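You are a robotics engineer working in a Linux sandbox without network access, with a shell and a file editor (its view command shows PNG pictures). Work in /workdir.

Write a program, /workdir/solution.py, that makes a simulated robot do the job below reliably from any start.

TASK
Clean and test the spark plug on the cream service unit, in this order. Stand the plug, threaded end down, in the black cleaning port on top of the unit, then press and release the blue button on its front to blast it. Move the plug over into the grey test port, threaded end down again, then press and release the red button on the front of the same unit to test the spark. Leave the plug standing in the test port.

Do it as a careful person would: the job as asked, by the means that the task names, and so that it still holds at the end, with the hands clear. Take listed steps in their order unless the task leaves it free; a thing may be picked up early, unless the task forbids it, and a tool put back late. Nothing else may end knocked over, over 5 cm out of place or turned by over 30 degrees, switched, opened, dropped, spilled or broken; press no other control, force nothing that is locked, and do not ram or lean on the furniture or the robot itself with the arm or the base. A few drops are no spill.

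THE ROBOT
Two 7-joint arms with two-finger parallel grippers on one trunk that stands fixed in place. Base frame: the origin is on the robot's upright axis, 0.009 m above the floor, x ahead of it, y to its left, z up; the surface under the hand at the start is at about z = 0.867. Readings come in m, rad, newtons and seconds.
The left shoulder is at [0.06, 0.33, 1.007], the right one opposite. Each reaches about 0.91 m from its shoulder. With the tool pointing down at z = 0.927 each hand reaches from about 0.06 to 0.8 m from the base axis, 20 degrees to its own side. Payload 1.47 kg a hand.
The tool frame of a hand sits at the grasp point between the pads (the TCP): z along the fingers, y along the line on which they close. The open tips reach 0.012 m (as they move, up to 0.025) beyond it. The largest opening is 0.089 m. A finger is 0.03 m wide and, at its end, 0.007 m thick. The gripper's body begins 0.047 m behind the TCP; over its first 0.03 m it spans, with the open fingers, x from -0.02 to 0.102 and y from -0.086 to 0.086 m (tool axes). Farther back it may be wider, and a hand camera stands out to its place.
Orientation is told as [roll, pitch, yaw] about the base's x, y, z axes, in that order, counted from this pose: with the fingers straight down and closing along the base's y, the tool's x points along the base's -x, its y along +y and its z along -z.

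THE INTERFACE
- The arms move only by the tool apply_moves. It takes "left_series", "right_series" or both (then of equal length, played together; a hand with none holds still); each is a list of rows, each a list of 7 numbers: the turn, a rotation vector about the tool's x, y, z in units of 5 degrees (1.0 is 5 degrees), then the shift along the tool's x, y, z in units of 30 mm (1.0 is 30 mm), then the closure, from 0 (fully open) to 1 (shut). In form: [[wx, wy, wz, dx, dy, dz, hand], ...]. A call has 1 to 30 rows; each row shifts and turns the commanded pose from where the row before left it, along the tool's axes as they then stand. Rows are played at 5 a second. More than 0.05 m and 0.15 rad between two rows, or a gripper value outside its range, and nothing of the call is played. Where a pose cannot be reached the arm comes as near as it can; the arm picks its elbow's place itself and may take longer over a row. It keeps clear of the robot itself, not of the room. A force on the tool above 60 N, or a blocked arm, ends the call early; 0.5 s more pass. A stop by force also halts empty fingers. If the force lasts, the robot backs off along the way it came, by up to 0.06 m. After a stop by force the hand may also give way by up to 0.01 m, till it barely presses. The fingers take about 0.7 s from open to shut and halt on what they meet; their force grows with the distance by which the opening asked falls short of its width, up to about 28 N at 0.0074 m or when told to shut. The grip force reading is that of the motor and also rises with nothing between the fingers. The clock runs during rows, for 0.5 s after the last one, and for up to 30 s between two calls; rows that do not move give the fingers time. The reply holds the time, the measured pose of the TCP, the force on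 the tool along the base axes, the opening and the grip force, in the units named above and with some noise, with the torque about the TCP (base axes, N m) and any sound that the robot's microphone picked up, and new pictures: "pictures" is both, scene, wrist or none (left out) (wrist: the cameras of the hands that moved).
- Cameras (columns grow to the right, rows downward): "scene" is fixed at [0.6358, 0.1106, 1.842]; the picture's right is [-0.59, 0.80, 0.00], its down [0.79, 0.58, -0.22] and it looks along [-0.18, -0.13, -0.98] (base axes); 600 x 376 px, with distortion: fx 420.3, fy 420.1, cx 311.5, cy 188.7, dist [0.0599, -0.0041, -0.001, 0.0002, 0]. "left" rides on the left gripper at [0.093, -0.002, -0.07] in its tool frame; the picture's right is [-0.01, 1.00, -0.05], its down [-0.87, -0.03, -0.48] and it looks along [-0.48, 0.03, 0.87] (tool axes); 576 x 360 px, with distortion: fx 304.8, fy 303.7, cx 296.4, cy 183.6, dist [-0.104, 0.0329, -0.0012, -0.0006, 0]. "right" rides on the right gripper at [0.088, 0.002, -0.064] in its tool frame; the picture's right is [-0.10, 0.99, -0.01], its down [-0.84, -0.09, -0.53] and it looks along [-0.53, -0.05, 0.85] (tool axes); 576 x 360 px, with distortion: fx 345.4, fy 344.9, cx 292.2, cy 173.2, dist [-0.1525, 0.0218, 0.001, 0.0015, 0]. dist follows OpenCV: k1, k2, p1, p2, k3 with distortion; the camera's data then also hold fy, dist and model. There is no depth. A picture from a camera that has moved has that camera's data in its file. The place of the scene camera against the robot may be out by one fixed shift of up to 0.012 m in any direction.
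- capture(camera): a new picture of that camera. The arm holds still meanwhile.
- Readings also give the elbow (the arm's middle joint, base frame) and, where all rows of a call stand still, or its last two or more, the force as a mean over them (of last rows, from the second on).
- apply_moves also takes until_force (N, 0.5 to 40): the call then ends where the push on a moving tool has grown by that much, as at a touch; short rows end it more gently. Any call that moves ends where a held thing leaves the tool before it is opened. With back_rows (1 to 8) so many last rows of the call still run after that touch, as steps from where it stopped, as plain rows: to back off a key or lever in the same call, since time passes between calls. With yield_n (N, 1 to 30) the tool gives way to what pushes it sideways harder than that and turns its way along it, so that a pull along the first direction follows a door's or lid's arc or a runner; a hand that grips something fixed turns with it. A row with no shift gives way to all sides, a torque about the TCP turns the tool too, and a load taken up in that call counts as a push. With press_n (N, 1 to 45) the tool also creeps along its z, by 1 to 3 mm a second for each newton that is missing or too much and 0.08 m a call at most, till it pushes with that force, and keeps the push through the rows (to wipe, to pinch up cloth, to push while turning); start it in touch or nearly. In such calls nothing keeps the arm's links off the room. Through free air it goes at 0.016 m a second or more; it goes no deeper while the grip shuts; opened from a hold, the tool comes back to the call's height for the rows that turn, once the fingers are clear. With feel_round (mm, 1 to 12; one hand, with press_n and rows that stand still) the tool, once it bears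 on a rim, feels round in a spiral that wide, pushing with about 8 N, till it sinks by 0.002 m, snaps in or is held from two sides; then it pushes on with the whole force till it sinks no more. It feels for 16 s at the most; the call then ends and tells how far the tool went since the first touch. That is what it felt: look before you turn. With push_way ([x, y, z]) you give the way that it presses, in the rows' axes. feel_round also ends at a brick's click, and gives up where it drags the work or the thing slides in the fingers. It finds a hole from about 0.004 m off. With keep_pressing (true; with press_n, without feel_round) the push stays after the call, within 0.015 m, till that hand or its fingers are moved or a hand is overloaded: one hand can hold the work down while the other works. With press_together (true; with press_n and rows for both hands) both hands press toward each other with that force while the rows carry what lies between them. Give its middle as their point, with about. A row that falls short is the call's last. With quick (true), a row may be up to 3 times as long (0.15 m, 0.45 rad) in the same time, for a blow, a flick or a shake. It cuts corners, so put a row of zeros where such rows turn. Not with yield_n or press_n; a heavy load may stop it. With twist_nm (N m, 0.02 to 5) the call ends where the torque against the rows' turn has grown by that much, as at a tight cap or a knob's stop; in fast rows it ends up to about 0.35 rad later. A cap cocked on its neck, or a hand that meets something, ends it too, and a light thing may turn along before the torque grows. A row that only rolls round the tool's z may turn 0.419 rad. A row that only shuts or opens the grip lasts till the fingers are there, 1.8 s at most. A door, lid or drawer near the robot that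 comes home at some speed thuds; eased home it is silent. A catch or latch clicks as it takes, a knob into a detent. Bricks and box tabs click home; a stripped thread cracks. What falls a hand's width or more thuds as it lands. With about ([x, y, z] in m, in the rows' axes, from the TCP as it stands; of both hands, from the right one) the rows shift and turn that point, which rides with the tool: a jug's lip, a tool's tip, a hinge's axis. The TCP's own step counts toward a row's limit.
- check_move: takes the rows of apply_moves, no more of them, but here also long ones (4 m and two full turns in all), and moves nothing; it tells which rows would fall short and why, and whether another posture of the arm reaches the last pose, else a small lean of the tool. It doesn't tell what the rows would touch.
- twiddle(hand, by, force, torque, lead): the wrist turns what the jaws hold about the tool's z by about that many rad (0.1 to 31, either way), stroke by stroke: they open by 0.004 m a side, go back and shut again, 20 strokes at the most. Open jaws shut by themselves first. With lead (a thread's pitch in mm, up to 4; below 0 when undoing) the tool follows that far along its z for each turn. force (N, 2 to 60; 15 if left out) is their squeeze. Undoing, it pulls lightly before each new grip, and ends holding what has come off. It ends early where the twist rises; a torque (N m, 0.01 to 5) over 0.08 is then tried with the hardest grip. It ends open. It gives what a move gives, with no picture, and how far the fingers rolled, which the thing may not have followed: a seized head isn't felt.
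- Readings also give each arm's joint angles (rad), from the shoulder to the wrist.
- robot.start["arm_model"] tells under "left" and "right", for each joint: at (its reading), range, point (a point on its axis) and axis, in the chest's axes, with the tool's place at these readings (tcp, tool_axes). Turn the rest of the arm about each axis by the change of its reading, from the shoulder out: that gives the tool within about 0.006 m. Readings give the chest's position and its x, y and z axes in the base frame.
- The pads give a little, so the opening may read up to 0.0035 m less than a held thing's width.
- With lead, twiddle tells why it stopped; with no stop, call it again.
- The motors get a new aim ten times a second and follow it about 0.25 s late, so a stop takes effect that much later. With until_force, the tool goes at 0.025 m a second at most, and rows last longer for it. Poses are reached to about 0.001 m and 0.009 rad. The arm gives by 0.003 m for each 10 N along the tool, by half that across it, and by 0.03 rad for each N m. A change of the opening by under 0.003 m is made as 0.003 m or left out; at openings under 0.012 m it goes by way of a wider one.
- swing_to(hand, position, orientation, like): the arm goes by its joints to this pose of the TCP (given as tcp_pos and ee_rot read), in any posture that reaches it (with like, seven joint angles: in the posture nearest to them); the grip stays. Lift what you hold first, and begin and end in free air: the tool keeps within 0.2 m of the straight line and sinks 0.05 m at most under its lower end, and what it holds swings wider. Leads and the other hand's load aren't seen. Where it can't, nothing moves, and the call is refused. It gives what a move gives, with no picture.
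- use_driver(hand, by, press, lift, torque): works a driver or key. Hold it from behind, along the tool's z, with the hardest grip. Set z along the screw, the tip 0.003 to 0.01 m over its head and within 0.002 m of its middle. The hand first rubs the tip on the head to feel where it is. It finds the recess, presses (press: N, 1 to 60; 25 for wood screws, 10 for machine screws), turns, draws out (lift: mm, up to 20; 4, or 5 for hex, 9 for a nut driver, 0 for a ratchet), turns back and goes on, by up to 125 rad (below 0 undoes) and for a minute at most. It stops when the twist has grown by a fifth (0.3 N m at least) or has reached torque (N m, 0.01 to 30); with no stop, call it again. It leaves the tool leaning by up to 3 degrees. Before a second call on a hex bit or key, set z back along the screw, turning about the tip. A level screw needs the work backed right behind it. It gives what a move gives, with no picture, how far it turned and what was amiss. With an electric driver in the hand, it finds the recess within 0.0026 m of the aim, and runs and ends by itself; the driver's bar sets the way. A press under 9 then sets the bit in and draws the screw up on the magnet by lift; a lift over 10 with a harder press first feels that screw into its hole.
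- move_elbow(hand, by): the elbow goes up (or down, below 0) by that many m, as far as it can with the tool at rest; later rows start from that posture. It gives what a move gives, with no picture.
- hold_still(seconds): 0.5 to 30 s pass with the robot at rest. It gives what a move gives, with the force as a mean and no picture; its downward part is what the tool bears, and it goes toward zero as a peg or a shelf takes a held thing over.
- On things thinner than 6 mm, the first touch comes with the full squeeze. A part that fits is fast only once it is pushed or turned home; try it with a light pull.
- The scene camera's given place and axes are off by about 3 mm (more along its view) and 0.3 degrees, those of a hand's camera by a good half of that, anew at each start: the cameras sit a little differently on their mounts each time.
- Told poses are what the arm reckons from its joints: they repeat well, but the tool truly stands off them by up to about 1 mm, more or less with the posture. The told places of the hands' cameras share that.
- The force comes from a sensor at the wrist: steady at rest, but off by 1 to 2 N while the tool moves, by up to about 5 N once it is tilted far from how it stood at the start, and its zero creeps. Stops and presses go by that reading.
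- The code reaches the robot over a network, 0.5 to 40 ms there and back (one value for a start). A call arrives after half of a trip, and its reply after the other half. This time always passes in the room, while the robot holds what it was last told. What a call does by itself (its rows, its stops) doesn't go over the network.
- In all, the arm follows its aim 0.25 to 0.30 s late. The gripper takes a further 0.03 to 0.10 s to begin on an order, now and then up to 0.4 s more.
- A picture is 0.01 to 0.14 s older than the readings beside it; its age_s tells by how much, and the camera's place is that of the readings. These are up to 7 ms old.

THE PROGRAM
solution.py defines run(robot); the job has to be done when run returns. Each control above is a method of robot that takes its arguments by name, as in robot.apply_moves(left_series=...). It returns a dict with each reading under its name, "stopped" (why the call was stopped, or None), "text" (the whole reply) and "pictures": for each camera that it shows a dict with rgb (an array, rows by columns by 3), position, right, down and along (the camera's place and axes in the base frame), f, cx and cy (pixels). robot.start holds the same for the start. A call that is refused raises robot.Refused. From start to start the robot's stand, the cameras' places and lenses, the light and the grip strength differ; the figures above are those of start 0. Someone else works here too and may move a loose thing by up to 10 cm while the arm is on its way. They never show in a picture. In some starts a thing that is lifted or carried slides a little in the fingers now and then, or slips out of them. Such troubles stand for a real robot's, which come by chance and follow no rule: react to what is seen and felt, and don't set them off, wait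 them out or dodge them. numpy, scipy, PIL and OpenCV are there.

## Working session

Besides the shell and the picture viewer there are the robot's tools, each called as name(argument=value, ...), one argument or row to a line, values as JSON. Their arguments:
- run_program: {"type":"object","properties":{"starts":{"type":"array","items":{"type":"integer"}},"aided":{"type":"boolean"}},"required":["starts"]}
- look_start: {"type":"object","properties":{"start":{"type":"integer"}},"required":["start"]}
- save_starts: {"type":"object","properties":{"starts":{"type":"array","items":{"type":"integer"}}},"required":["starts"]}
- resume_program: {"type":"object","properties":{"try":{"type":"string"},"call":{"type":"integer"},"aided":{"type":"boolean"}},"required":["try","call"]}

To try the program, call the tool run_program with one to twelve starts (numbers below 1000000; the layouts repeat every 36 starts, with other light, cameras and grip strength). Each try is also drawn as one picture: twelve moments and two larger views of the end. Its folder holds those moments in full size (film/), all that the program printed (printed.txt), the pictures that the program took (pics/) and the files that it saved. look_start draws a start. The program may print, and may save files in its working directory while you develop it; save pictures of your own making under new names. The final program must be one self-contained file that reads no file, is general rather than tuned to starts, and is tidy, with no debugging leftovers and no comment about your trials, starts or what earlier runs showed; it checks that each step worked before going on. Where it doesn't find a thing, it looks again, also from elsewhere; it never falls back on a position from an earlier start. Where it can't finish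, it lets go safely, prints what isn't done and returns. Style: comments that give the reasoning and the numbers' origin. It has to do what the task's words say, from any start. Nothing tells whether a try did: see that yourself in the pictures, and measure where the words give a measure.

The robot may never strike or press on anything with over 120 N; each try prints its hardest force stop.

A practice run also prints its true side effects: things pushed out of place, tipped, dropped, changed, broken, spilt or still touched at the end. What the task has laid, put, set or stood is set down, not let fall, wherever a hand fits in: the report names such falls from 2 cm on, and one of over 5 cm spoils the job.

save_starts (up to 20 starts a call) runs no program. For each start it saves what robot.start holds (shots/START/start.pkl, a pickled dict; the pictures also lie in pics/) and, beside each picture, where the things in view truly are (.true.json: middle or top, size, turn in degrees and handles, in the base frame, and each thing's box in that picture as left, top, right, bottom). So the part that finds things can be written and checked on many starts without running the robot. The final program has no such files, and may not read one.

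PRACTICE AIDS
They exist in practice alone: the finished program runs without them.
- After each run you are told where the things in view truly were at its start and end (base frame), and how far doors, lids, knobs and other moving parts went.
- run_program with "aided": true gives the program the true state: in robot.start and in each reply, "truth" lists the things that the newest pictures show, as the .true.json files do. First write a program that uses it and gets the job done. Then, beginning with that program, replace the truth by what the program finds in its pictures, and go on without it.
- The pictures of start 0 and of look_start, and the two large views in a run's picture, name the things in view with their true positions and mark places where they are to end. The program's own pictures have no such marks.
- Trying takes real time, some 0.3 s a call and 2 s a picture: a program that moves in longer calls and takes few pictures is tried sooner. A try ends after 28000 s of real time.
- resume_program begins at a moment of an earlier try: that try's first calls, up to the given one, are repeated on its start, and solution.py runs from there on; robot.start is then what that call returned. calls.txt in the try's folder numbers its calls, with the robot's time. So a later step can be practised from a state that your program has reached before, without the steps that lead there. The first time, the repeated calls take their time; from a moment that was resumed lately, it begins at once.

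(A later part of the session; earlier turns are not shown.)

View /tmp/m27.png

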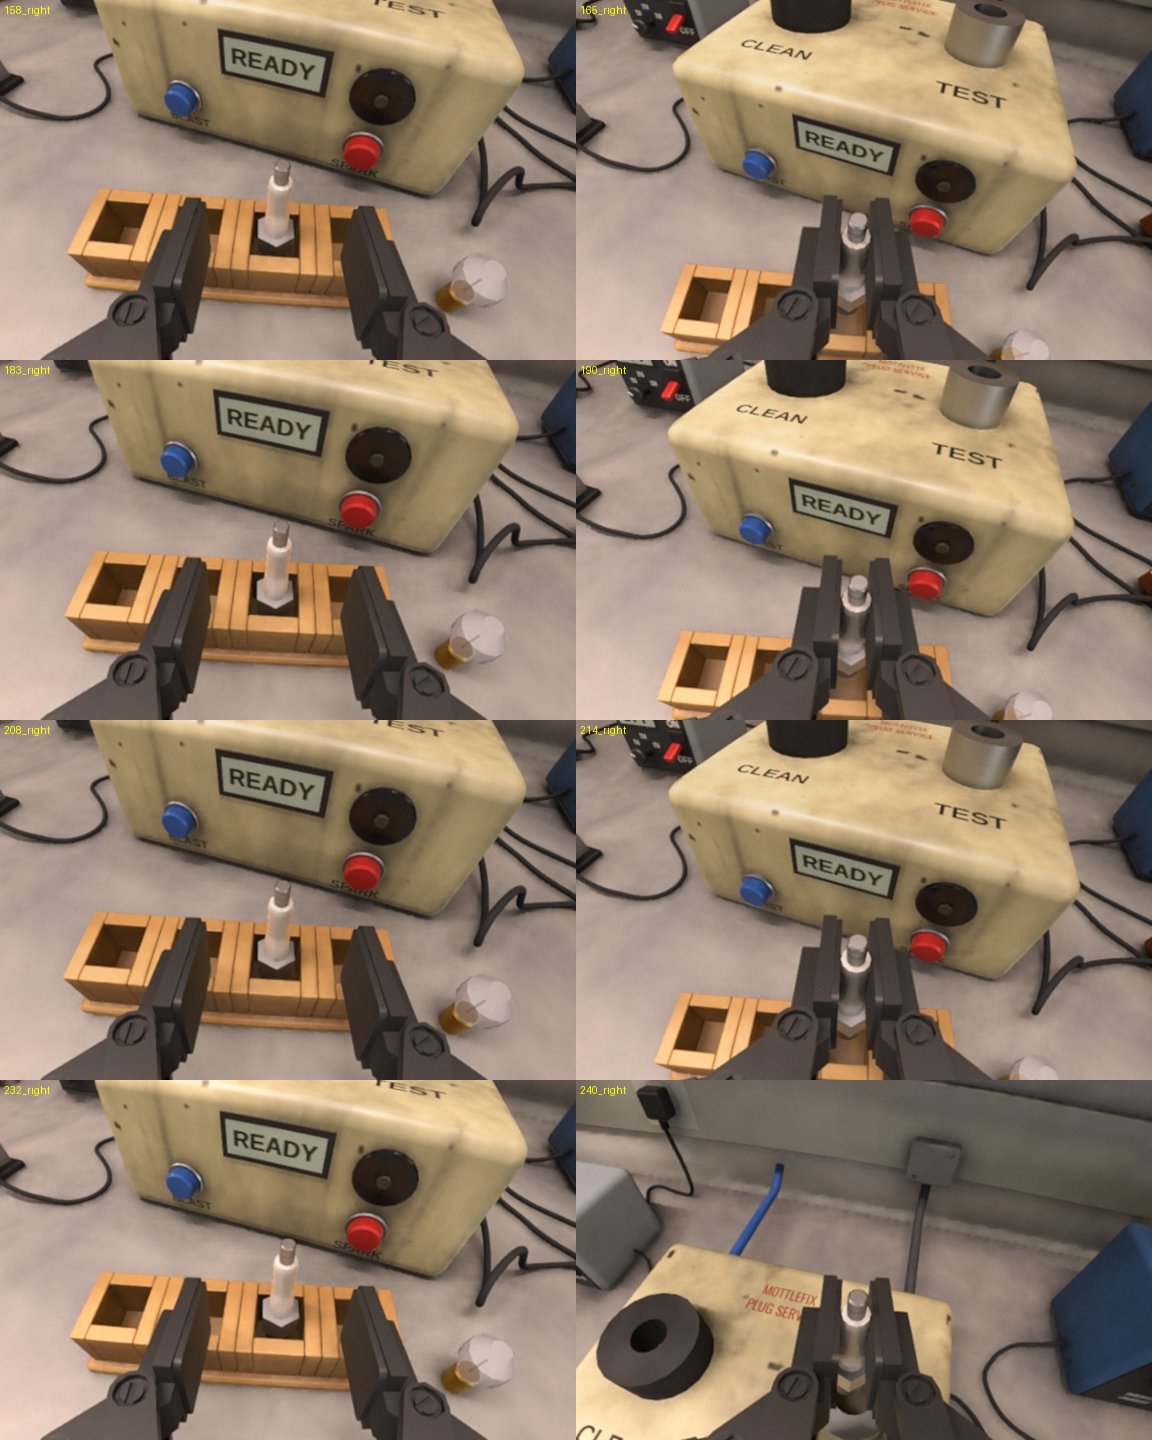

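```bash
cd /workdir; cat src/a_shapes.py src/c_arm.py
```

```text
"""Clean and test a spark plug on the cream service unit.

The overhead camera finds the unit roughly. A hand camera then fits the
outlines of the unit, the plug stand and the plug in several pictures. The plug
is taken from the side by its insulator and lowered into a port by touch; the
buttons are pressed with the shut fingertips. Every transfer begins and ends by
looking where the plug is, so a plug that was moved or has slipped out is
simply fetched from where it is now.

Lengths are in m, angles in rad and forces in N unless a name says otherwise.
"""
from collections import namedtuple
from functools import cache
from itertools import islice, product

import cv2
import numpy as np
from scipy.ndimage import map_coordinates
from scipy.optimize import least_squares
from scipy.spatial.transform import Rotation

UP = np.array([0.0, 0.0, 1.0])
FINGERS_DOWN = np.diag([-1.0, 1.0, -1.0])  # the tool axes at roll, pitch and yaw 0

# ------------------------------------------------------------------- shapes --
# Measured on rectified close-ups and given at scale 1; the workplace is larger
# or smaller as a whole, and its scale is fitted in the pictures.
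# Unit axes: origin on its top midway between the ports, x away from its front.
UNIT_BOX = ((-0.100, -0.125, -0.110), (0.090, 0.125, 0.0))
FRONT_X, BENCH_Z = UNIT_BOX[0][0], UNIT_BOX[0][2]
PORT_Y = {"cleaning": 0.065, "test": -0.065}
COLLAR_RADIUS = {"cleaning": 0.031, "test": 0.023}
BORE_RADIUS = 0.0115
SEAT_DEPTH = 0.030  # of the ports and of the stand's pockets alike
BUTTON_FACE = {"blue": (-0.113, 0.065, -0.070), "red": (-0.113, -0.065, -0.074)}
BUTTON_RADIUS = 0.0105
DISPLAY_CENTRE, DISPLAY_HALF = (-0.102, 0.0, -0.029), (0.0335, 0.0148)
WINDOW_CENTRE, WINDOW_RADIUS = (-0.102, -0.065, -0.035), 0.018
# Stand axes: origin in the middle of its top, y along the row of pockets.
STAND_BOX = ((-0.020, -0.080, -0.038), (0.020, 0.080, 0.0))
STAND_FOOT_BOX = ((-0.025, -0.085, -0.038), (0.025, 0.085, -0.030))
STAND_TOP_Z = BENCH_Z - STAND_BOX[0][2]
POCKET_Y, POCKET_HALF = (-0.060, -0.020, 0.020, 0.060), 0.012
# The plug from its threaded end up; the insulator tapers.
Part = namedtuple("Part", "low high radius top_radius")
THREAD = Part(0.0, 0.019, 0.0070, 0.0070)
HEXAGON = Part(0.019, 0.035, 0.0090, 0.0090)
INSULATOR = Part(0.035, 0.072, 0.0058, 0.0046)
TERMINAL = Part(0.072, 0.081, 0.0028, 0.0028)
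PLUG_PARTS = (THREAD, HEXAGON, INSULATOR, TERMINAL)
PLUG_LENGTH = TERMINAL.high
GRIP_HEIGHT = (INSULATOR.low + INSULATOR.high) / 2
TAPER = 2 * (INSULATOR.radius - INSULATOR.top_radius) / (INSULATOR.high - INSULATOR.low)
# Edges of a wide open finger that its hand's camera sees against the ground,
# in tool axes: (from, to, way out). Pad's end and side, finger's end and back.
FINGER_EDGES = np.array([((-0.010, 0.0444, 0.0108), (0.010, 0.0444, 0.0108), (0, 0, 1)),
                         ((-0.0145, 0.0444, -0.010), (-0.0145, 0.0444, 0.008), (-1, 0, 0)),
                         ((0.014, 0.048, 0.0118), (0.014, 0.052, 0.0118), (0, 0, 1)),
                         ((0.014, 0.0527, -0.003), (0.014, 0.0527, 0.010), (0, 1, 0))])


class Trouble(Exception):
    """A step did not work; the text says how."""


def normed(v):
    v = np.asarray(v, float)
    return v / np.linalg.norm(v, axis=-1, keepdims=True)


def distance(a, b):
    return np.linalg.norm(np.subtract(a, b), axis=-1)


def heading(yaw):
    return np.array([np.cos(yaw), np.sin(yaw), 0.0])


def turned(vector, rotation_vector):
    return Rotation.from_rotvec(rotation_vector).apply(vector)


def across(axis):
    """Two unit vectors square to the axis and to each other."""
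    first = normed(np.cross(axis, np.eye(3)[np.argmin(np.abs(axis))]))
    return first, np.cross(axis, first)


def lattice(*ticks):
    """All combinations of the ticks, one in each row."""
    return np.stack(np.meshgrid(*ticks, indexing="ij"), -1).reshape(-1, len(ticks)).astype(float)


def box_clearance(points, low, high):
    beyond = np.maximum(np.subtract(low, points), points - high)
    return np.linalg.norm(np.maximum(beyond, 0), axis=-1) + np.minimum(beyond.max(-1), 0)


def best(rated):
    """The (score, thing) pair with the highest score."""
    return max(rated, key=lambda pair: pair[0])


class Frame:
    """Place, turn about the vertical and scale of a thing on the bench."""

    def __init__(self, origin, yaw, scale):
        self.origin, self.yaw, self.scale = np.array(origin, float), yaw, scale
        self.axes = np.array([heading(yaw), heading(yaw + np.pi / 2), UP])

    def world(self, points):
        return self.origin + self.scale * np.asarray(points, float) @ self.axes

    def local(self, points):
        return (points - self.origin) @ self.axes.T / self.scale

    def changed(self, by):
        """Shifted by by[:3], turned by by[3] and grown by by[4]."""
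        return Frame(self.origin + by[:3], self.yaw + by[3], self.scale + by[4])


class Plug:
    """The plug: centre of its threaded end, and the way to its terminal."""

    def __init__(self, foot, axis, scale):
        self.foot, self.axis, self.scale = np.array(foot, float), normed(axis), scale

    def at(self, length):
        return self.foot + self.scale * length * self.axis

    @property
    def middle(self):
        return self.at(PLUG_LENGTH / 2)

    @property
    def upright(self):
        return self.axis[2] > 0.9  # it can lean some 15 degrees in a seat

    def clearance(self, points):
        """About how far the points are from the plug; below 0 inside it."""
        offset = (points - self.foot) / self.scale
        height = offset @ self.axis
        aside = distance(offset, height[..., None] * self.axis)
        gaps = [np.maximum(np.maximum(part.low - height, height - part.high),
                           aside - np.interp(height, part[:2], part[2:])) for part in PLUG_PARTS]
        return self.scale * np.min(gaps, 0)

    def stands_in(self, seat):
        """Its foot has 4.5 mm of play there; caught on the rim it is 11 mm or more too high."""
        return (self.upright and distance(self.foot[:2], seat[:2]) < 0.009
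                and abs(self.foot[2] - seat[2]) < 0.006)

    def nearest(self, point):
        """The point of its axis next to the given one."""
        return self.foot + (point - self.foot) @ self.axis * self.axis

    def moved(self, by):
        return Plug(self.foot + by, self.axis, self.scale)

    def along(self, axis, pivot):
        """Turned about a point of its axis into a new direction."""
        return Plug(pivot - (pivot - self.foot) @ self.axis * normed(axis), axis, self.scale)

    def changed(self, by):
        """Tilted about its middle by by[3] and by[4], and shifted by by[:3]."""
        axis = self.axis + by[3:] @ np.array(across(self.axis))
        return self.along(axis, self.middle).moved(by[:3])


class Pose:
    """Place of a hand's TCP; the columns of axes are the tool's x, y and z."""

    def __init__(self, position, axes):
        self.position, self.axes = np.array(position, float), axes

    def world(self, points):
        return self.position + np.asarray(points, float) @ self.axes.T

    def moved(self, by):
        return Pose(self.position + by, self.axes)

    def changed(self, by):
        """Shifted by by[:3]; fitting leaves the axes alone."""
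        return self.moved(by[:3])

    def back(self, length):
        """Drawn back along the fingers."""
        return self.moved(-length * self.axes[:, 2])

    def angle_to(self, other):
        return np.arccos(np.clip((np.sum(self.axes * other.axes) - 1) / 2, -1, 1))

    def taking(self, plug):
        """The plug in the tool's axes."""
        return Plug((plug.foot - self.position) @ self.axes, plug.axis @ self.axes, plug.scale)

    def carrying(self, held):
        """The other way round: a plug given in the tool's axes, in the base frame."""
        return Plug(self.world(held.foot), self.axes @ held.axis, held.scale)


# ---------------------------------------------------------------------- arms --
FULL_OPENING, PAD_HALF_WIDTH, FINGER_END = 0.089, 0.015, 0.007
# The hand behind its fingers in tool axes, measured in the other hand's
# pictures: body and flange, camera, and the block opposite the camera.
HAND_BOXES = (((-0.038, -0.056, -0.26), (0.038, 0.056, -0.07)),
              ((0.0, -0.022, -0.10), (0.112, 0.022, -0.05)),
              ((-0.060, -0.030, -0.125), (0.0, 0.030, -0.08)))


def tip_reach(opening):
    """How far the fingertips lie beyond the TCP: they swing on links of 0.055 m."""
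    return np.sqrt(0.055 ** 2 - (opening / 2 - 0.009) ** 2) - 0.0305


def finger_points(opening, side):
    """Points all over one finger, which thickens by half the way from its tip."""
    x, share, way = lattice(np.linspace(-1, 1, 5) * PAD_HALF_WIDTH, (0, 0.5, 1),
                            np.arange(0, 0.061, 0.005)).T
    return np.column_stack([x, side * (opening / 2 + share * (FINGER_END + way / 2)),
                            tip_reach(opening) - way])


@cache
def hand_points(opening):
    """Points all over the hand, in tool axes."""
    spread = 0.054 + 0.4 * opening
    knuckles = ((-0.025, -spread, -0.07), (0.025, spread, -0.033))
    boxes = [lattice(*(np.linspace(a, b, int((b - a) / 0.02) + 2) for a, b in zip(low, high)))
             for low, high in HAND_BOXES + (knuckles,)]
    return np.concatenate(boxes + [finger_points(opening, side) for side in (-1, 1)])


def pointing(yaw, pitch, roll=0.0):
    """Tool axes with the fingers pitch below level; at no roll the camera is on top."""
    z = np.cos(pitch) * heading(yaw) - np.sin(pitch) * UP
    y = heading(yaw - np.pi / 2)
    return Rotation.from_rotvec(roll * z).as_matrix() @ np.column_stack([np.cross(y, z), y, z])


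class Arm:
    """One arm: its kinematics, its moves, its gripper and its camera."""

    def __init__(self, robot, side):
        self.robot, self.side = robot, side
        self.readings, self.sounds = dict(robot.start), ""
        self.aim, self.closure = self.pose, 0.0
        model = robot.start["arm_model"][side]
        chest = Pose(robot.start["chest position"], np.array(robot.start["chest axes"]).T)
        self.model_angles, self.limits = np.array(model["at"]), np.array(model["range"]).T
        self.pivots, self.hinges = chest.world(model["point"]), normed(model["axis"] @ chest.axes.T)
        self.model_tool = Pose(chest.world(model["tcp"]), (model["tool_axes"] @ chest.axes.T).T)
        self.shoulder = self.pivots[0]
        self.camera_error = np.zeros(3)
        view = self.look()
        self.camera_place = (view.position - self.aim.position) @ self.aim.axes
        self.camera_tilt = np.arccos(view.axes[2] @ self.aim.axes[:, 2])

    def reading(self, name):
        return np.array(self.readings[f"{self.side}_{name}"], float)

    @property
    def pose(self):
        turn = Rotation.from_euler("xyz", self.reading("ee_rot")).as_matrix()
        return Pose(self.reading("tcp_pos"), turn @ FINGERS_DOWN)

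    @property
    def gripping(self):
        """Whether the shut fingers have something between them (the terminal is 5.6 mm)."""
        return self.closure == 1 and self.reading("width") > 0.003

    def bearing(self, point):
        return np.arctan2(point[1] - self.shoulder[1], point[0] - self.shoulder[0])

    def chain(self, angles):
        """The tool's pose and the joints' pivots and hinges at these joint angles."""
        link, pivots, hinges = Pose(np.zeros(3), np.eye(3)), [], []
        turns = Rotation.from_rotvec(self.hinges * (angles - self.model_angles)[:, None])
        for pivot, hinge, turn in zip(self.pivots, self.hinges, turns.as_matrix()):
            pivots.append(link.world(pivot))
            hinges.append(link.axes @ hinge)
            link = Pose(link.world(pivot - turn @ pivot), link.axes @ turn)
        tool = Pose(link.world(self.model_tool.position), link.axes @ self.model_tool.axes)
        return tool, np.array(pivots), np.array(hinges)

    def posture(self, pose):
        """Joint angles that reach the pose with the elbow up, or None."""
        # By the arm model, the wrist lies 0.247 m behind the TCP and 0.076 m
        # beside the tool's axis, and 0.649 m at most from the shoulder.
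        x, y, z = (pose.back(0.247).position - self.shoulder) @ pose.axes
        if np.hypot(np.hypot(x, y) - 0.076, z) > 0.649:
            return None
        swivel = self.bearing(pose.position) * np.sign(self.hinges[0, 2])
        seeds = [np.array([swivel, 0.3, 0, 1.5, 0, 0.3, roll]) for roll in np.arange(-2.8, 3, 0.7)]
        _, angles = best((np.sum(self.chain(seed)[0].axes * pose.axes), seed) for seed in seeds)
        for _ in range(150):  # damped least squares; 0.3 m weighs turns against shifts
            tool, pivots, hinges = self.chain(angles)
            miss = np.r_[pose.position - tool.position,
                         0.3 * Rotation.from_matrix(pose.axes @ tool.axes.T).as_rotvec()]
            if np.linalg.norm(miss) < 2e-4:
                return angles
            rates = np.vstack([np.cross(hinges, tool.position - pivots).T, 0.3 * hinges.T])
            damping = (1e-5 + 0.1 * miss @ miss) * np.eye(6)
            angles = np.clip(angles + rates.T @ np.linalg.solve(rates @ rates.T + damping, miss),
                             self.limits[0] + 0.1, self.limits[1] - 0.1)
        return None

    def note(self, reply, goal):
        """Take in a reply; tell whether the call got to its goal."""
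        self.readings.update(reply)
        self.sounds += str(reply.get("heard", ""))
        arrived = goal is not None and not reply["stopped"] and "out of reach" not in reply["text"]
        # Rows add to the commanded pose, which a stop resets to where the tool is.
        self.aim = goal if arrived else self.pose
        return arrived

    def play(self, rows, goal, **options):
        series = [[*map(float, row), self.closure] for row in rows]
        return self.note(self.robot.apply_moves(**{f"{self.side}_series": series}, **options), goal)

    def pause(self, rows):
        self.play(np.zeros((rows, 6)), self.aim)

    def glide(self, pose, step, **options):
        """Go in a straight line, step m a row; tell whether the hand got there."""
        start, shift = self.aim, pose.position - self.aim.position
        turn = Rotation.from_matrix(start.axes.T @ pose.axes).as_rotvec()
        count = int(max(np.linalg.norm(shift) / step, np.linalg.norm(turn) / 0.12) + 0.999)
        poses = [Pose(start.position + share * shift,
                      start.axes @ Rotation.from_rotvec(share * turn).as_matrix())
                 for share in np.linspace(0, 1, count + 1)]
        rows = [np.r_[np.degrees(turn) / 5, shift @ at.axes / 0.03] / count for at in poses[:-1]]
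        return all(self.play(rows[first:first + 30], poses[min(first + 30, count)], **options)
                   for first in range(0, count, 30))

    def move(self, pose, step=0.03):
        """Go in a straight line through free air."""
        if not self.glide(pose, step):
            raise Trouble(f"a move ended early: {self.readings['stopped'] or 'out of reach'}")

    def touch(self, pose, force, step):
        """Go towards the pose till something pushes back; tell whether it did."""
        if self.glide(pose, step, until_force=force):
            return False
        if "force" not in (self.readings["stopped"] or ""):
            raise Trouble(f"a move ended early: {self.readings['stopped'] or 'out of reach'}")
        return True

    def feel_round(self, width_mm):
        """Slide what is held about on a rim till it sinks in."""
        self.play(np.zeros((3, 6)), None, press_n=5, feel_round=width_mm,
                  push_way=(-UP @ self.aim.axes).tolist())

    def swung(self, pose, posture):
        """Go by the joints; tell whether the robot has found a way."""
        angles = Rotation.from_matrix(pose.axes @ FINGERS_DOWN).as_euler("xyz")
        try:
            reply = self.robot.swing_to(hand=self.side, position=pose.position.tolist(),
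                                        orientation=angles.tolist(), like=posture.tolist())
        except self.robot.Refused:
            return False
        if not self.note(reply, pose):
            raise Trouble(f"a swing ended early: {reply['stopped']}")
        return True

    def swing(self, pose):
        """Go by the joints through free air, which also puts the posture in order."""
        posture = self.posture(pose)
        if posture is None:
            raise Trouble("a pose is out of reach")
        if self.swung(pose, posture):
            return
        # A wide swing with a load may be refused. Short ones along the same way
        # do it, and unlike a straight line they keep the wrist within its range.
        start, angles = self.aim.position, self.reading("joint angles")
        for share in np.linspace(0, 1, 2 + int(np.abs(posture - angles).max() / 0.4))[1:]:
            between = angles + share * (posture - angles)
            stage = Pose(start + share * (pose.position - start), self.chain(between)[0].axes)
            if not self.swung(stage, between):
                self.move(stage)

    def open_to(self, opening):
        closure = 1 - opening / FULL_OPENING
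        if closure != self.closure:
            self.closure = closure
            self.pause(2)

    def look(self, hide_fingers=True):
        view = View(self.robot.capture(camera=self.side)["pictures"][self.side])
        view.position -= self.pose.axes @ self.camera_error
        for side in (-1, 1) if hide_fingers else ():
            view.hide(self.pose.world(finger_points(self.reading("width"), side)))
        return view

    def check_camera(self):
        """Its told place is out by a few mm: the wide open fingers seem shifted by as much."""
        views, ticks = [self.look(hide_fingers=False)], np.linspace(-0.008, 0.008, 21)
        _, seen = best_shift(fingers_outline, self.pose, views, lattice(ticks, ticks, ticks), 2)
        score, seen = fit(fingers_outline, seen, views, [0.002, 0.002, 0.002, 0, 0], (4, 3, 2))
        if score > 0.75:
            self.camera_error += (seen.position - self.pose.position) @ self.pose.axes

    def looking_at(self, point, away, dip_deg, turn_deg=0):
        """The pose in which the camera has the point in its middle, away m off."""
        yaw, dip = self.bearing(point) + np.radians(turn_deg), np.radians(dip_deg)
        axes = pointing(yaw, dip - self.camera_tilt)
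        return Pose(point - away * pointing(yaw, dip)[:, 2] - axes @ self.camera_place, axes)
```

```bash
cd /workdir; cat src/b_vision.py
```

```text
# ----------------------------------------------------------------- pictures --
class View:
    """One picture with its camera model."""

    def __init__(self, picture):
        # Grain is smoothed and the exposure divided out, so that one contrast
        # threshold serves every camera and light.
        rgb = cv2.GaussianBlur(np.asarray(picture["rgb"], np.float32), (0, 0), 0.6)
        self.image = rgb / max(float(np.median(rgb)), 1.0)
        self.usable = np.zeros(rgb.shape[:2], np.float32)
        self.usable[2:-2, 2:-2] = 1
        self.position = np.array(picture["position"], float)
        self.axes = np.array([picture[name] for name in ("right", "down", "along")], float)
        self.focal = np.array([picture["f"], picture.get("fy", picture["f"])], float)
        self.centre = np.array([picture["cx"], picture["cy"]], float)
        self.dist = np.array(picture.get("dist", np.zeros(5)), float)

    def project(self, points):
        """Pixels of base-frame points, by OpenCV's lens model."""
        seen = (points - self.position) @ self.axes.T
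        depth = np.maximum(seen[..., 2], 1e-3)
        # The lens polynomial folds back far outside the picture, hence the clip.
        x, y = (np.clip(seen[..., i] / depth, -1.5, 1.5) for i in (0, 1))
        k1, k2, p1, p2, k3 = self.dist
        r2 = x * x + y * y
        radial = np.maximum(1 + r2 * (k1 + r2 * (k2 + r2 * k3)), 0.7)
        bent = np.stack([x * radial + 2 * p1 * x * y + p2 * (r2 + 2 * x * x),
                         y * radial + 2 * p2 * x * y + p1 * (r2 + 2 * y * y)], -1)
        return bent * self.focal + self.centre

    def hide(self, corners):
        """Mark as unusable what the convex body with these corners covers."""
        hull = cv2.convexHull(np.round(self.project(corners)).astype(np.int32))
        cv2.fillConvexPoly(self.usable, hull, 0)

    def sample(self, pixels):
        """Colours at a 2D array of pixels, and which of them are usable."""
        pixels = np.asarray(pixels, np.float32)
        colours = cv2.remap(self.image, pixels, None, cv2.INTER_LINEAR,
                            borderMode=cv2.BORDER_REPLICATE)
        return colours, cv2.remap(self.usable, pixels, None, cv2.INTER_LINEAR) > 0.99

    def plan(self, frame, half, cell):
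        """The picture redrawn on the frame's level plane, as (lightness, yellowness).

        Both are logarithms, so exposure and colour cast only add a constant.
        """
        ticks = np.arange(-half, half + cell / 2, cell)
        x, y = np.meshgrid(ticks, ticks, indexing="ij")
        colours, usable = self.sample(self.project(frame.world(np.dstack([x, y, 0 * x]))))
        colours[~usable] = np.median(self.image[::8, ::8], axis=(0, 1))
        red, green, blue = np.moveaxis(np.log(colours + 0.15), -1, 0)  # 0.15 tames dark grain
        return np.dstack([(red + green) / 2, 2 * ((red + green) / 2 - blue)])


# ---------------------------------------------- rough search: colour sketches --
# (lightness, yellowness) of the materials against the bench, as View.plan gives them.
BENCH, CREAM, BLACK, WOOD = (0.0, 0.0), (0.25, 0.40), (-0.7, 0.0), (0.1, 0.9)
BUTTON_COLOUR = {"blue": (-0.4, -0.8), "red": (-0.3, 0.5)}
SHADE = np.array([-0.3, 0.0])  # upright faces get less light


class Sketch:
    """A thing as a camera sees it, drawn on the level plane of the thing's frame."""

    def __init__(self, eye, half_x, half_y, cell, ground):
        self.eye, self.cell = eye, cell
        self.x, self.y = np.meshgrid(np.arange(-half_x, half_x + cell / 2, cell),
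                                     np.arange(-half_y, half_y + cell / 2, cell), indexing="ij")
        self.image = np.full(self.x.shape + (2,), ground, np.float32)

    def at_height(self, z):
        """Where the cells' lines of sight pass this height."""
        share = z / self.eye[2]
        return self.x + share * (self.eye[0] - self.x), self.y + share * (self.eye[1] - self.y)

    def slab(self, low, high, z, colour):
        x, y = self.at_height(z)
        self.image[(x >= low[0]) & (x <= high[0]) & (y >= low[1]) & (y <= high[1])] = colour

    def box(self, low, high, colour):
        for z in np.linspace(low[2], high[2], 8):
            self.slab(low, high, z, colour + SHADE)
        self.slab(low, high, high[2], colour)

    def disc(self, centre, radius, colour):
        x, y = self.at_height(centre[2])
        self.image[np.hypot(x - centre[0], y - centre[1]) <= radius] = colour


def unit_sketch(eye, cell):
    sketch = Sketch(eye, 0.132, 0.150, cell, BENCH)
    sketch.box(*UNIT_BOX, CREAM)
    for name, face in BUTTON_FACE.items():
        sketch.disc(face, BUTTON_RADIUS, BUTTON_COLOUR[name])
    for (port, colour), z in product((("cleaning", BLACK), ("test", BENCH)),
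                                     np.linspace(0, SEAT_DEPTH, 3)):
        sketch.disc((0, PORT_Y[port], z), COLLAR_RADIUS[port], colour)
    return sketch


def stand_sketch(eye, cell):
    sketch = Sketch(eye, 0.034, 0.094, cell, BENCH)
    sketch.box(*STAND_BOX, WOOD)
    for y in POCKET_Y:
        sketch.slab((-POCKET_HALF, y - POCKET_HALF), (POCKET_HALF, y + POCKET_HALF), 0,
                    np.add(WOOD, BLACK) / 2 + SHADE)
    return sketch


def seek(draw, view, frames, half, cell):
    """The best match within half of any frame's origin: (correlation, frame)."""
    found = []
    for frame in frames:
        sketch, plan = draw(frame.local(view.position), cell), view.plan(frame, half, cell)
        plan[::2, ::2] += 0.1  # a faint chequer, lest featureless ground match by chance
        match = cv2.matchTemplate(plan, sketch.image, cv2.TM_CCOEFF_NORMED)
        i, j = np.unravel_index(np.argmax(match), match.shape)
        x, y = i * cell - half - sketch.x[0, 0], j * cell - half - sketch.y[0, 0]
        found.append((match[i, j], Frame(frame.world([x, y, 0]), frame.yaw, frame.scale)))
    return best(found)


def rough_unit(view):
    """The unit anywhere in a picture, to about 2 cm: (correlation, frame)."""
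    def frames(towards, yaws_deg, scales):
        # One picture cannot tell size from distance. But the bench grows with
        # the workplace: the unit's top is about 1.02 m times the scale high.
        # This only seeds the search; the hand camera measures the height.
        for yaw, scale in product(np.radians(yaws_deg), scales):
            length = (1.02 * scale - view.position[2]) / towards[2]
            yield Frame(view.position + length * towards, yaw, scale)

    coarse = frames(view.axes[2], range(-180, 180, 8), (0.93, 1.0, 1.07))
    match, unit = seek(unit_sketch, view, coarse, 0.72, 0.006)
    for half, cell, step in ((0.21, 0.006, 2), (0.165, 0.003, 1)):
        steps = step * np.arange(-4, 5)
        finer = frames(unit.origin - view.position, np.degrees(unit.yaw) + steps,
                       unit.scale + 0.005 * steps)
        match, unit = seek(unit_sketch, view, finer, half, cell)
    return match, unit


def nearer_unit(view, unit):
    """A roughly known unit in a hand camera's picture, to a few pixels: (correlation, frame)."""
    for half, cell, step in ((0.24, 0.006, 3), (0.165, 0.003, 1)):
        steps, sight = step * np.arange(-3, 4), unit.origin - view.position
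        frames = [Frame(unit.origin + 0.012 * farther * sight, unit.yaw + 0.012 * turn, unit.scale)
                  for farther, turn in product(steps, steps)]
        match, unit = seek(unit_sketch, view, frames, half, cell)
    return match, unit


def rough_stand(view, unit):
    """The plug stand round the unit's front, to a few mm: (correlation, frame)."""
    stand = Frame(unit.world([2 * FRONT_X, 0, STAND_TOP_Z]), unit.yaw, unit.scale)
    for half, cell, turns_deg in ((0.30, 0.004, range(-90, 90, 5)), (0.12, 0.002, range(-5, 6))):
        frames = [stand.changed([0, 0, 0, turn, 0]) for turn in np.radians(turns_deg)]
        match, stand = seek(stand_sketch, view, frames, half, cell)
    return match, stand


# ------------------------------------------------- exact places: edge fitting --
# An outline is an array of edge points, each with three rows: its place, the
# edge's direction and the way out of the shape. All but the plug's are
# outlines of dark shapes on a lighter ground.
def circle(centre, first, second, radius, count):
    turn = np.linspace(0, 2 * np.pi, count, endpoint=False)[:, None]
    out = np.cos(turn) * first + np.sin(turn) * second
    along = np.cos(turn) * second - np.sin(turn) * first
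    return np.stack([centre + radius * out, along, out], 1)


def line(start, end, out, count):
    share = (np.arange(count)[:, None] + 0.5) / count
    points = start + share * (end - start)
    return np.stack(np.broadcast_arrays(points, normed(end - start), out), 1)


def rectangle(centre, first, second, count):
    """first and second reach from the centre to the sides."""
    return np.concatenate([line(centre + out - along, centre + out + along, normed(out), count)
                           for out, along in ((first, second), (-first, second),
                                              (second, first), (-second, first))])


def unit_outline(unit, view):
    """Bores, black collar, display and spark window, and which points face the camera."""
    x, y, z = unit.scale * unit.axes
    parts = [circle(unit.world([0, side, SEAT_DEPTH]), x, y, BORE_RADIUS, 40)
             for side in PORT_Y.values()]
    seen = [np.ones(80, bool)]
    # Against the cream top one sees the far half of the collar's rim and the
    # near half of its foot.
    for height, side in ((SEAT_DEPTH, -1), (0, 1)):
        rim = circle(unit.world([0, PORT_Y["cleaning"], height]), x, y,
                     COLLAR_RADIUS["cleaning"], 40)
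        parts.append(rim)
        seen.append(side * np.sum(rim[:, 2] * (view.position - rim[:, 0]), 1) > 0)
    parts.append(rectangle(unit.world(DISPLAY_CENTRE), DISPLAY_HALF[0] * y, DISPLAY_HALF[1] * z, 8))
    parts.append(circle(unit.world(WINDOW_CENTRE), y, z, WINDOW_RADIUS, 16))
    facing = normed(unit.world(DISPLAY_CENTRE) - view.position) @ unit.axes[0]
    seen.append(np.full(48, facing > 0.35))
    return np.concatenate(parts), np.concatenate(seen)


def stand_outline(stand, _view):
    """The mouths of the four pockets."""
    x, y, _ = POCKET_HALF * stand.scale * stand.axes
    points = np.concatenate([rectangle(stand.world([0, side, 0]), x, y, 5) for side in POCKET_Y])
    return points, np.ones(len(points), bool)


def fingers_outline(pose, _view):
    """The ends of the wide open fingers."""
    edges = np.concatenate([FINGER_EDGES, FINGER_EDGES * [1, -1, 1]])
    points = np.concatenate([line(pose.world(start), pose.world(end), pose.axes @ out, 10)
                             for start, end, out in edges])
    return points, np.ones(len(points), bool)


def plug_outline(plug, view):
    """Flanks and end circles of the plug's parts, and which points are not hidden."""
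    side = normed(np.cross(plug.axis, view.position - plug.middle))
    front = np.cross(side, plug.axis)
    pieces = []
    for part in PLUG_PARTS:
        ends = ((plug.at(part.low), plug.scale * part.radius),
                (plug.at(part.high), plug.scale * part.top_radius))
        pieces += [circle(centre, side, front, radius, 16) for centre, radius in ends]
        pieces += [line(*(centre + radius * out for centre, radius in ends), out,
                        round((part.high - part.low) / 0.002)) for out in (side, -side)]
    points = np.concatenate(pieces)
    # A point is hidden if its line of sight runs through the plug itself.
    steps = np.geomspace(0.001, 0.06, 20)[:, None, None]
    sight = points[:, 0] + steps * normed(view.position - points[:, 0])
    seen = np.all(plug.clearance(sight) > -1e-4, 0)
    if plug.upright:  # its lower end is then inside a seat or under the fingers
        seen &= (points[:, 0] - plug.at(HEXAGON.high - 0.001)) @ plug.axis > 0
    return points, seen


def drawn(outline, thing, view):
    """An outline's visible points: their numbers, places and outward normals in the picture."""
    points, seen = outline(thing, view)
    place, along, out = np.moveaxis(points[seen], 1, 0)
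    pixel = view.project(place)
    tangent = normed(view.project(place + 1e-4 * along) - pixel + 1e-9)
    normal = tangent[:, ::-1] * [1, -1]
    outward = np.sum(normal * (view.project(place + 1e-4 * out) - pixel), 1)
    return np.flatnonzero(seen), place, normal * np.where(outward < 0, -1, 1)[:, None]


def contrast(outline, view, pixels, normals):
    """How well the picture shows the outline's kind of edge here, and where it can tell."""
    def difference(way):
        (ahead, usable), (behind, usable_too) = view.sample(pixels + way), view.sample(pixels - way)
        return ahead - behind, usable & usable_too

    over, usable = difference(normals)
    along, _ = difference(normals[:, ::-1] * [1, -1])
    if outline is not plug_outline:  # the plug is lighter than some grounds, darker than others
        over = np.maximum(over, 0)
    # An edge that only crosses the outline changes along it as well.
    step = np.sqrt(np.mean(over ** 2, -1)) - np.sqrt(np.mean(along ** 2, -1))
    return np.maximum(step, 0) * usable, usable


NO_SHIFT = np.zeros((1, 3))


def scores(outline, thing, views, shifts, width=1.0):
    """How much of the outline the pictures show (0 to 1), for each shift of the thing.

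    Edges are felt over width pixels to each side; more forgives a rougher guess.
    """
    total, count, points = np.zeros(len(shifts)), np.zeros(len(shifts)), 0
    for view in views:
        _, place, normal = drawn(outline, thing, view)
        pixels = view.project(place + shifts[:, None])
        step, usable = contrast(outline, view, pixels, width * normal)
        total += np.sum(step ** 2 / (step ** 2 + 0.08 ** 2), 1)  # grain is about 0.03
        count += usable.sum(1)
        points = max(points, len(place))
    return total / np.maximum(count, 0.7 * points)  # a glimpse of a thing proves little


def best_shift(outline, thing, views, shifts, width=1.0):
    """The best of these shifts: (score, shifted thing)."""
    score = scores(outline, thing, views, shifts, width)
    return score.max(), thing.changed(np.r_[shifts[np.argmax(score)], 0, 0])


def fit(outline, thing, views, doubt, reaches=(3, 2, 1.5)):
    """Move the thing till its outline lies on the pictures' edges: (score, thing).

    doubt tells how far off each of its five values may be; reaches tell, for
    each round, within how many pixels an edge is looked for.
    """
    doubt = np.maximum(doubt, 1e-6)
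    change = np.zeros(5)  # in units of the doubt
    for reach in reaches:
        offsets = np.arange(-reach, reach + 0.1, 0.25)
        pairs = []
        for view in views:
            index, place, normal = drawn(outline, thing.changed(change * doubt), view)
            pixel = view.project(place)
            step, usable = contrast(outline, view, pixel + offsets[:, None, None] * normal, normal)
            peak = np.argmax(step, 0)
            good = usable.all(0) & (step.max(0) > 0.05) & (peak > 0) & (peak < len(offsets) - 1)
            edge = pixel + offsets[peak, None] * normal
            pairs.append((view, index[good], edge[good], normal[good]))

        def misfit(trial):
            moved = thing.changed(trial * doubt)
            gaps = np.concatenate([
                np.sum((view.project(outline(moved, view)[0][index, 0]) - edge) * normal, 1)
                for view, index, edge, normal in pairs])
            # Gaps of over a pixel are mostly other things' edges: they count less.
            return np.r_[np.sign(gaps) * np.sqrt(np.log1p(gaps ** 2)), trial]

        change = least_squares(misfit, change, method="lm", max_nfev=36).x
    return best_shift(outline, thing.changed(change * doubt), views, NO_SHIFT)


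# ---------------------------------------------------------- finding the plug --
def seated_plug(views, seat, scale):
    """The plug as it would stand in this seat, or with its hexagon on the rim: (score, plug)."""
    play = np.arange(-0.004, 0.0041, 0.0005)  # 2.5 mm in the seat, and the seat's own error
    shifts = lattice(play, play, [0, scale * (SEAT_DEPTH - HEXAGON.low)])
    _, plug = best_shift(plug_outline, Plug(seat, UP, scale), views, shifts)
    return fit(plug_outline, plug, views, [0.002, 0.002, 0.001, 0.1, 0.1], (3, 2))


def refitted_plug(views, plug):
    """A plug known to about 5 mm, in pictures from nearby: (score in the newest, plug)."""
    ticks = np.arange(-0.005, 0.0051, 0.0005)
    sideways = across(normed(plug.middle - views[-1].position))
    _, plug = best_shift(plug_outline, plug, views[-1:], lattice(ticks, ticks) @ sideways, 1.5)
    _, plug = fit(plug_outline, plug, views, [0.002, 0.002, 0.002, 0.1, 0.1], (5, 3, 2))
    return best_shift(plug_outline, plug, views[-1:], NO_SHIFT)


def held_plug(view, pose, expected):
    """The plug between the fingers, where it may have slid or turned: (score, plug)."""
    closing, pivot = pose.axes[:, 1], expected.nearest(pose.position)
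    # Sideways it cannot slide: what shows there is the error of the camera's place.
    tried = lattice(np.arange(-0.02, 0.0081, 0.0005), np.arange(-0.003, 0.0031, 0.00025))
    found = []
    for turn in np.radians(range(-30, 31, 2)):
        plug = expected.along(turned(expected.axis, turn * closing), pivot)
        shifts = tried @ [plug.axis, closing]
        # Seen almost end-on, a turn is hard to tell from a slide: it has to show clearly.
        doubt = 0.06 * (turn != 0) + 0.05 * abs(turn) + 3 * abs(tried[:, 0])
        score = scores(plug_outline, plug, [view], shifts, 1.5) - doubt
        found.append((score.max(), plug.moved(shifts[np.argmax(score)])))
    return best(found)


def white_rods(views, spots, scale, count):
    """Guesses at a plug in any attitude: the spots where most pictures show a thin white rod."""
    def slim_things(view):
        # In blue light the ceramic outshines the bench, the cream paint and the wood.
        blue = np.log(view.image[..., 2] + 0.15)
        width = 2 * INSULATOR.radius * view.focal[0] / distance(view.position, spots.mean(0))
        disc = cv2.getStructuringElement(cv2.MORPH_ELLIPSE, (2 * int(width) + 1,) * 2)
        light, dark = (np.minimum(cv2.morphologyEx(blue, kind, disc), 0.6)
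                       for kind in (cv2.MORPH_TOPHAT, cv2.MORPH_BLACKHAT))
        return cv2.GaussianBlur((light - dark / 2) * view.usable, (0, 0), width / 5)

    def votes(points):
        return sum(map_coordinates(image, np.moveaxis(view.project(points), -1, 0)[::-1], order=1)
                   for image, view in zip(maps, views))

    def votes_along(part, feet):
        lengths = np.linspace(part.low + 0.003, part.high - 0.003, 4)
        return sum(votes(feet + scale * length * axes) for length in lengths)

    maps = [slim_things(view) for view in views]
    yaw, rise = np.radians(lattice(range(0, 360, 6), range(-84, 90, 12))).T
    axes = np.column_stack([np.cos(yaw) * np.cos(rise), np.sin(yaw) * np.cos(rise), np.sin(rise)])
    tally = votes(spots)
    for _ in range(count):
        spot = spots[np.argmax(tally)]
        tally[distance(spots, spot) < 0.035] = -np.inf
        centres = spot + 0.004 * lattice(*[range(-3, 4)] * 3)
        feet = centres[np.argsort(-votes(centres))[:60], None] - scale * GRIP_HEIGHT * axes
        merit = votes_along(INSULATOR, feet) - votes_along(THREAD, feet) / 2  # the thread is dark
        for _ in range(2):  # a rod looks much the same either way round
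            i, j = np.unravel_index(np.argmax(merit), merit.shape)
            merit[:, axes @ axes[j] > 0] = -np.inf
            yield Plug(feet[i, j], axes[j], scale)


def loose_plug(views, guess):
    """The plug near a rough guess: (score in the two pictures that show it best, plug)."""
    ticks = np.linspace(-0.003, 0.003, 5)
    shifts = lattice(2 * ticks, ticks, ticks) @ [guess.axis, *across(guess.axis)]
    tilts = lattice([0], [0], [0], (-0.15, 0, 0.15), (-0.15, 0, 0.15))
    _, plug = best(best_shift(plug_outline, guess.changed(tilt), views, shifts, 2)
                   for tilt in tilts)
    _, plug = fit(plug_outline, plug, views, [0.003, 0.003, 0.003, 0.1, 0.1])
    each = sorted(scores(plug_outline, plug, [view], NO_SHIFT)[0] for view in views)
    return np.mean(each[-2:]), plug


def display_text(view, unit):
    """The display's inside, straightened out, as a grey picture with 0.5 mm cells."""
    y, z = np.meshgrid(*(np.arange(0.005 - half, half - 0.005, 0.0005) for half in DISPLAY_HALF))
    colours, _ = view.sample(view.project(unit.world(np.dstack([0 * y, y, z]) + DISPLAY_CENTRE)))
    return colours.mean(-1)


def likeness(text, other):
    """Correlation of two pictures of the display that may be shifted by 2 mm."""
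    return cv2.matchTemplate(text, other[4:-4, 4:-4], cv2.TM_CCOEFF_NORMED).max()
```

```bash
cd /workdir; ls dev; cat build.sh; cat dev/harness.py; cat dev/ed.py; cat dev/story.sh; ls shots | tr '\n' ' '
```

```text
cam.py
data.py
drop.py
e1.py
e2.py
e3.py
ed.py
fake.py
frames.pkl
harness.py
hid.py
lib0.py
mont.py
solution_018.py
solution_final1.py
story.sh
sum.sh
t1.py
t10.py
t11.py
t12.py
t2.py
t3.py
t4.py
t5.py
t6.py
t7.py
t8.py
t9.py
x1.py
x2.py
x3.py
xdeaf.py
xfail.py
#!/bin/bash
cd /workdir; cat src/[a-e]_*.py "$@" > solution.py; python3 -c "compile(open('solution.py').read(),'s','exec')"; wc -l solution.py


# ======== development harness (not part of the final program) ========
import pickle,time,traceback,builtins
np.set_printoptions(precision=1,suppress=True,linewidth=200)
_log=open('log.txt','w')
def L(*a): builtins.print(*a,file=_log,flush=True)
def print(*a): L('PRINT',*a);builtins.print(*a)
class Spy:
    def __init__(s,r): s.r=r;s.start=r.start;s.Refused=r.Refused;s.last=dict(r.start);s.shots=[];s.T={};s.hook=None
    def __getattr__(s,n):
        def f(**kw):
            try: rep=getattr(s.r,n)(**kw)
            except s.r.Refused as e: L('REFUSED',n,e);raise
            s.last.update(rep)
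            tag='/'.join(x.name for x in traceback.extract_stack()[:-1] if x.name in TAGS)
            if n=='capture':
                t=rep.get('truth');c=kw['camera']
                if isinstance(t,dict): t=t.get('things',t)
                for x in t or []: s.T[x['name']]=x
                s.shots.append(dict(tag=tag,cam=c,pic=rep['pictures'][c],truth=t,state={k:v for k,v in s.last.items() if k not in('pictures','truth')}));L(' pic',len(s.shots)-1,c,tag)
            else:
                h=kw.get('hand') or ('left' if 'left_series' in kw else 'right')
                L(' ',n[:5],h[0],tag,'t%.1f'%rep['clock'],np.array(rep[h+'_tcp_pos'])*1000,'F',np.array(rep[h+'_ft_force']),'w%.1f'%(rep[h+'_width']*1000),'q',np.array(rep[h+'_joint angles']),rep.get('heard',''),[l for l in rep['text'].split('\n') if not l.startswith(('left','right','chest','clock','heard'))] or '')
            return rep
        return f
TAGS={'take_over','find_plug','searching_views','pick_up','put_down','carry','press','leave','touch','feel_round','find_unit','let_go','closer_look'}
def _show(x):
    if isinstance(x,Plug): return 'Plug mid %s axis %s'%(x.middle*1000,x.axis*100)
    if isinstance(x,Frame): return 'Frame %s %.1f %.3f'%(x.origin*1000,np.degrees(x.yaw),x.scale)
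    if isinstance(x,Pose): return 'Pose %s z %s x %s'%(x.position*1000,x.axes[:,2]*100,x.axes[:,0]*100)
    if isinstance(x,Arm): return x.side
    if isinstance(x,tuple): return ' '.join(map(_show,x))
    return '%.3f'%x if isinstance(x,(float,np.floating)) else str(x)
def _wrap(f,n):
    def g(*a,**k):
        t=time.process_time();r=f(*a,**k);o=''
        if n=='fit' and a[0] is plug_outline: return r
        tp=SPY.T.get('used spark plug')
        if tp and isinstance(r,tuple) and isinstance(r[1],Plug): o='err %s tilt %s'%((r[1].middle-tp['centre'])*1000,tp['tilt'])
        if n!='seated_plug' or r[0]>0.36: L(n.upper(),_show(r),o,'%.1fs'%(time.process_time()-t))
        return r
    return g
for _n in ('rough_unit','nearer_unit','fit','seated_plug','refitted_plug','held_plug','likeness'): globals()[_n]=_wrap(globals()[_n],_n)
for _c,_n in ((Workplace,'transfer'),(Workplace,'pressing'),(Job,'setting'),(Job,'closer_look'),(Job,'lower')): setattr(_c,_n,_wrap(getattr(_c,_n),_n))
_run=run
def run(robot):
    global SPY
    SPY=Spy(robot)
    try: _run(SPY)
    except BaseException: L(traceback.format_exc());raise
    finally: pickle.dump(SPY.shots,open('shots.pkl','wb'))
def sub(path, old, new):
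    s=open(path).read(); assert s.count(old)==1,(path,old[:60],s.count(old)); open(path,'w').write(s.replace(old,new))
def between(path, a, b, new):
    s=open(path).read(); i=s.index(a); j=s.index(b,i) if b else len(s); open(path,'w').write(s[:i]+new+s[j:])
A,B,C,D,E=['src/'+n for n in ('a_shapes.py','b_vision.py','c_arm.py','d_plan.py','e_job.py')]
#!/bin/bash
grep -vE '^ pic|^(FIT|NEARER|ROUGH|LIKENESS)|take_over|find_plug| press|leave' $1/log.txt | sed -E 's/ +/ /g; s/ q \[[^]]*\]//; s/the force on the tool changed by as much as was asked.*/FORCE/; s/; the commanded pose.*//; s/ x \[[^]]*\]//; s/Plug mid/m/; s/ [0-9.]+s$//; s/apply //' | cut -c1-170
0 1 10 11 12 13 14 15 16 17 18 19 2 20 21 22 23 3 4 5 6 7 8 9 
```

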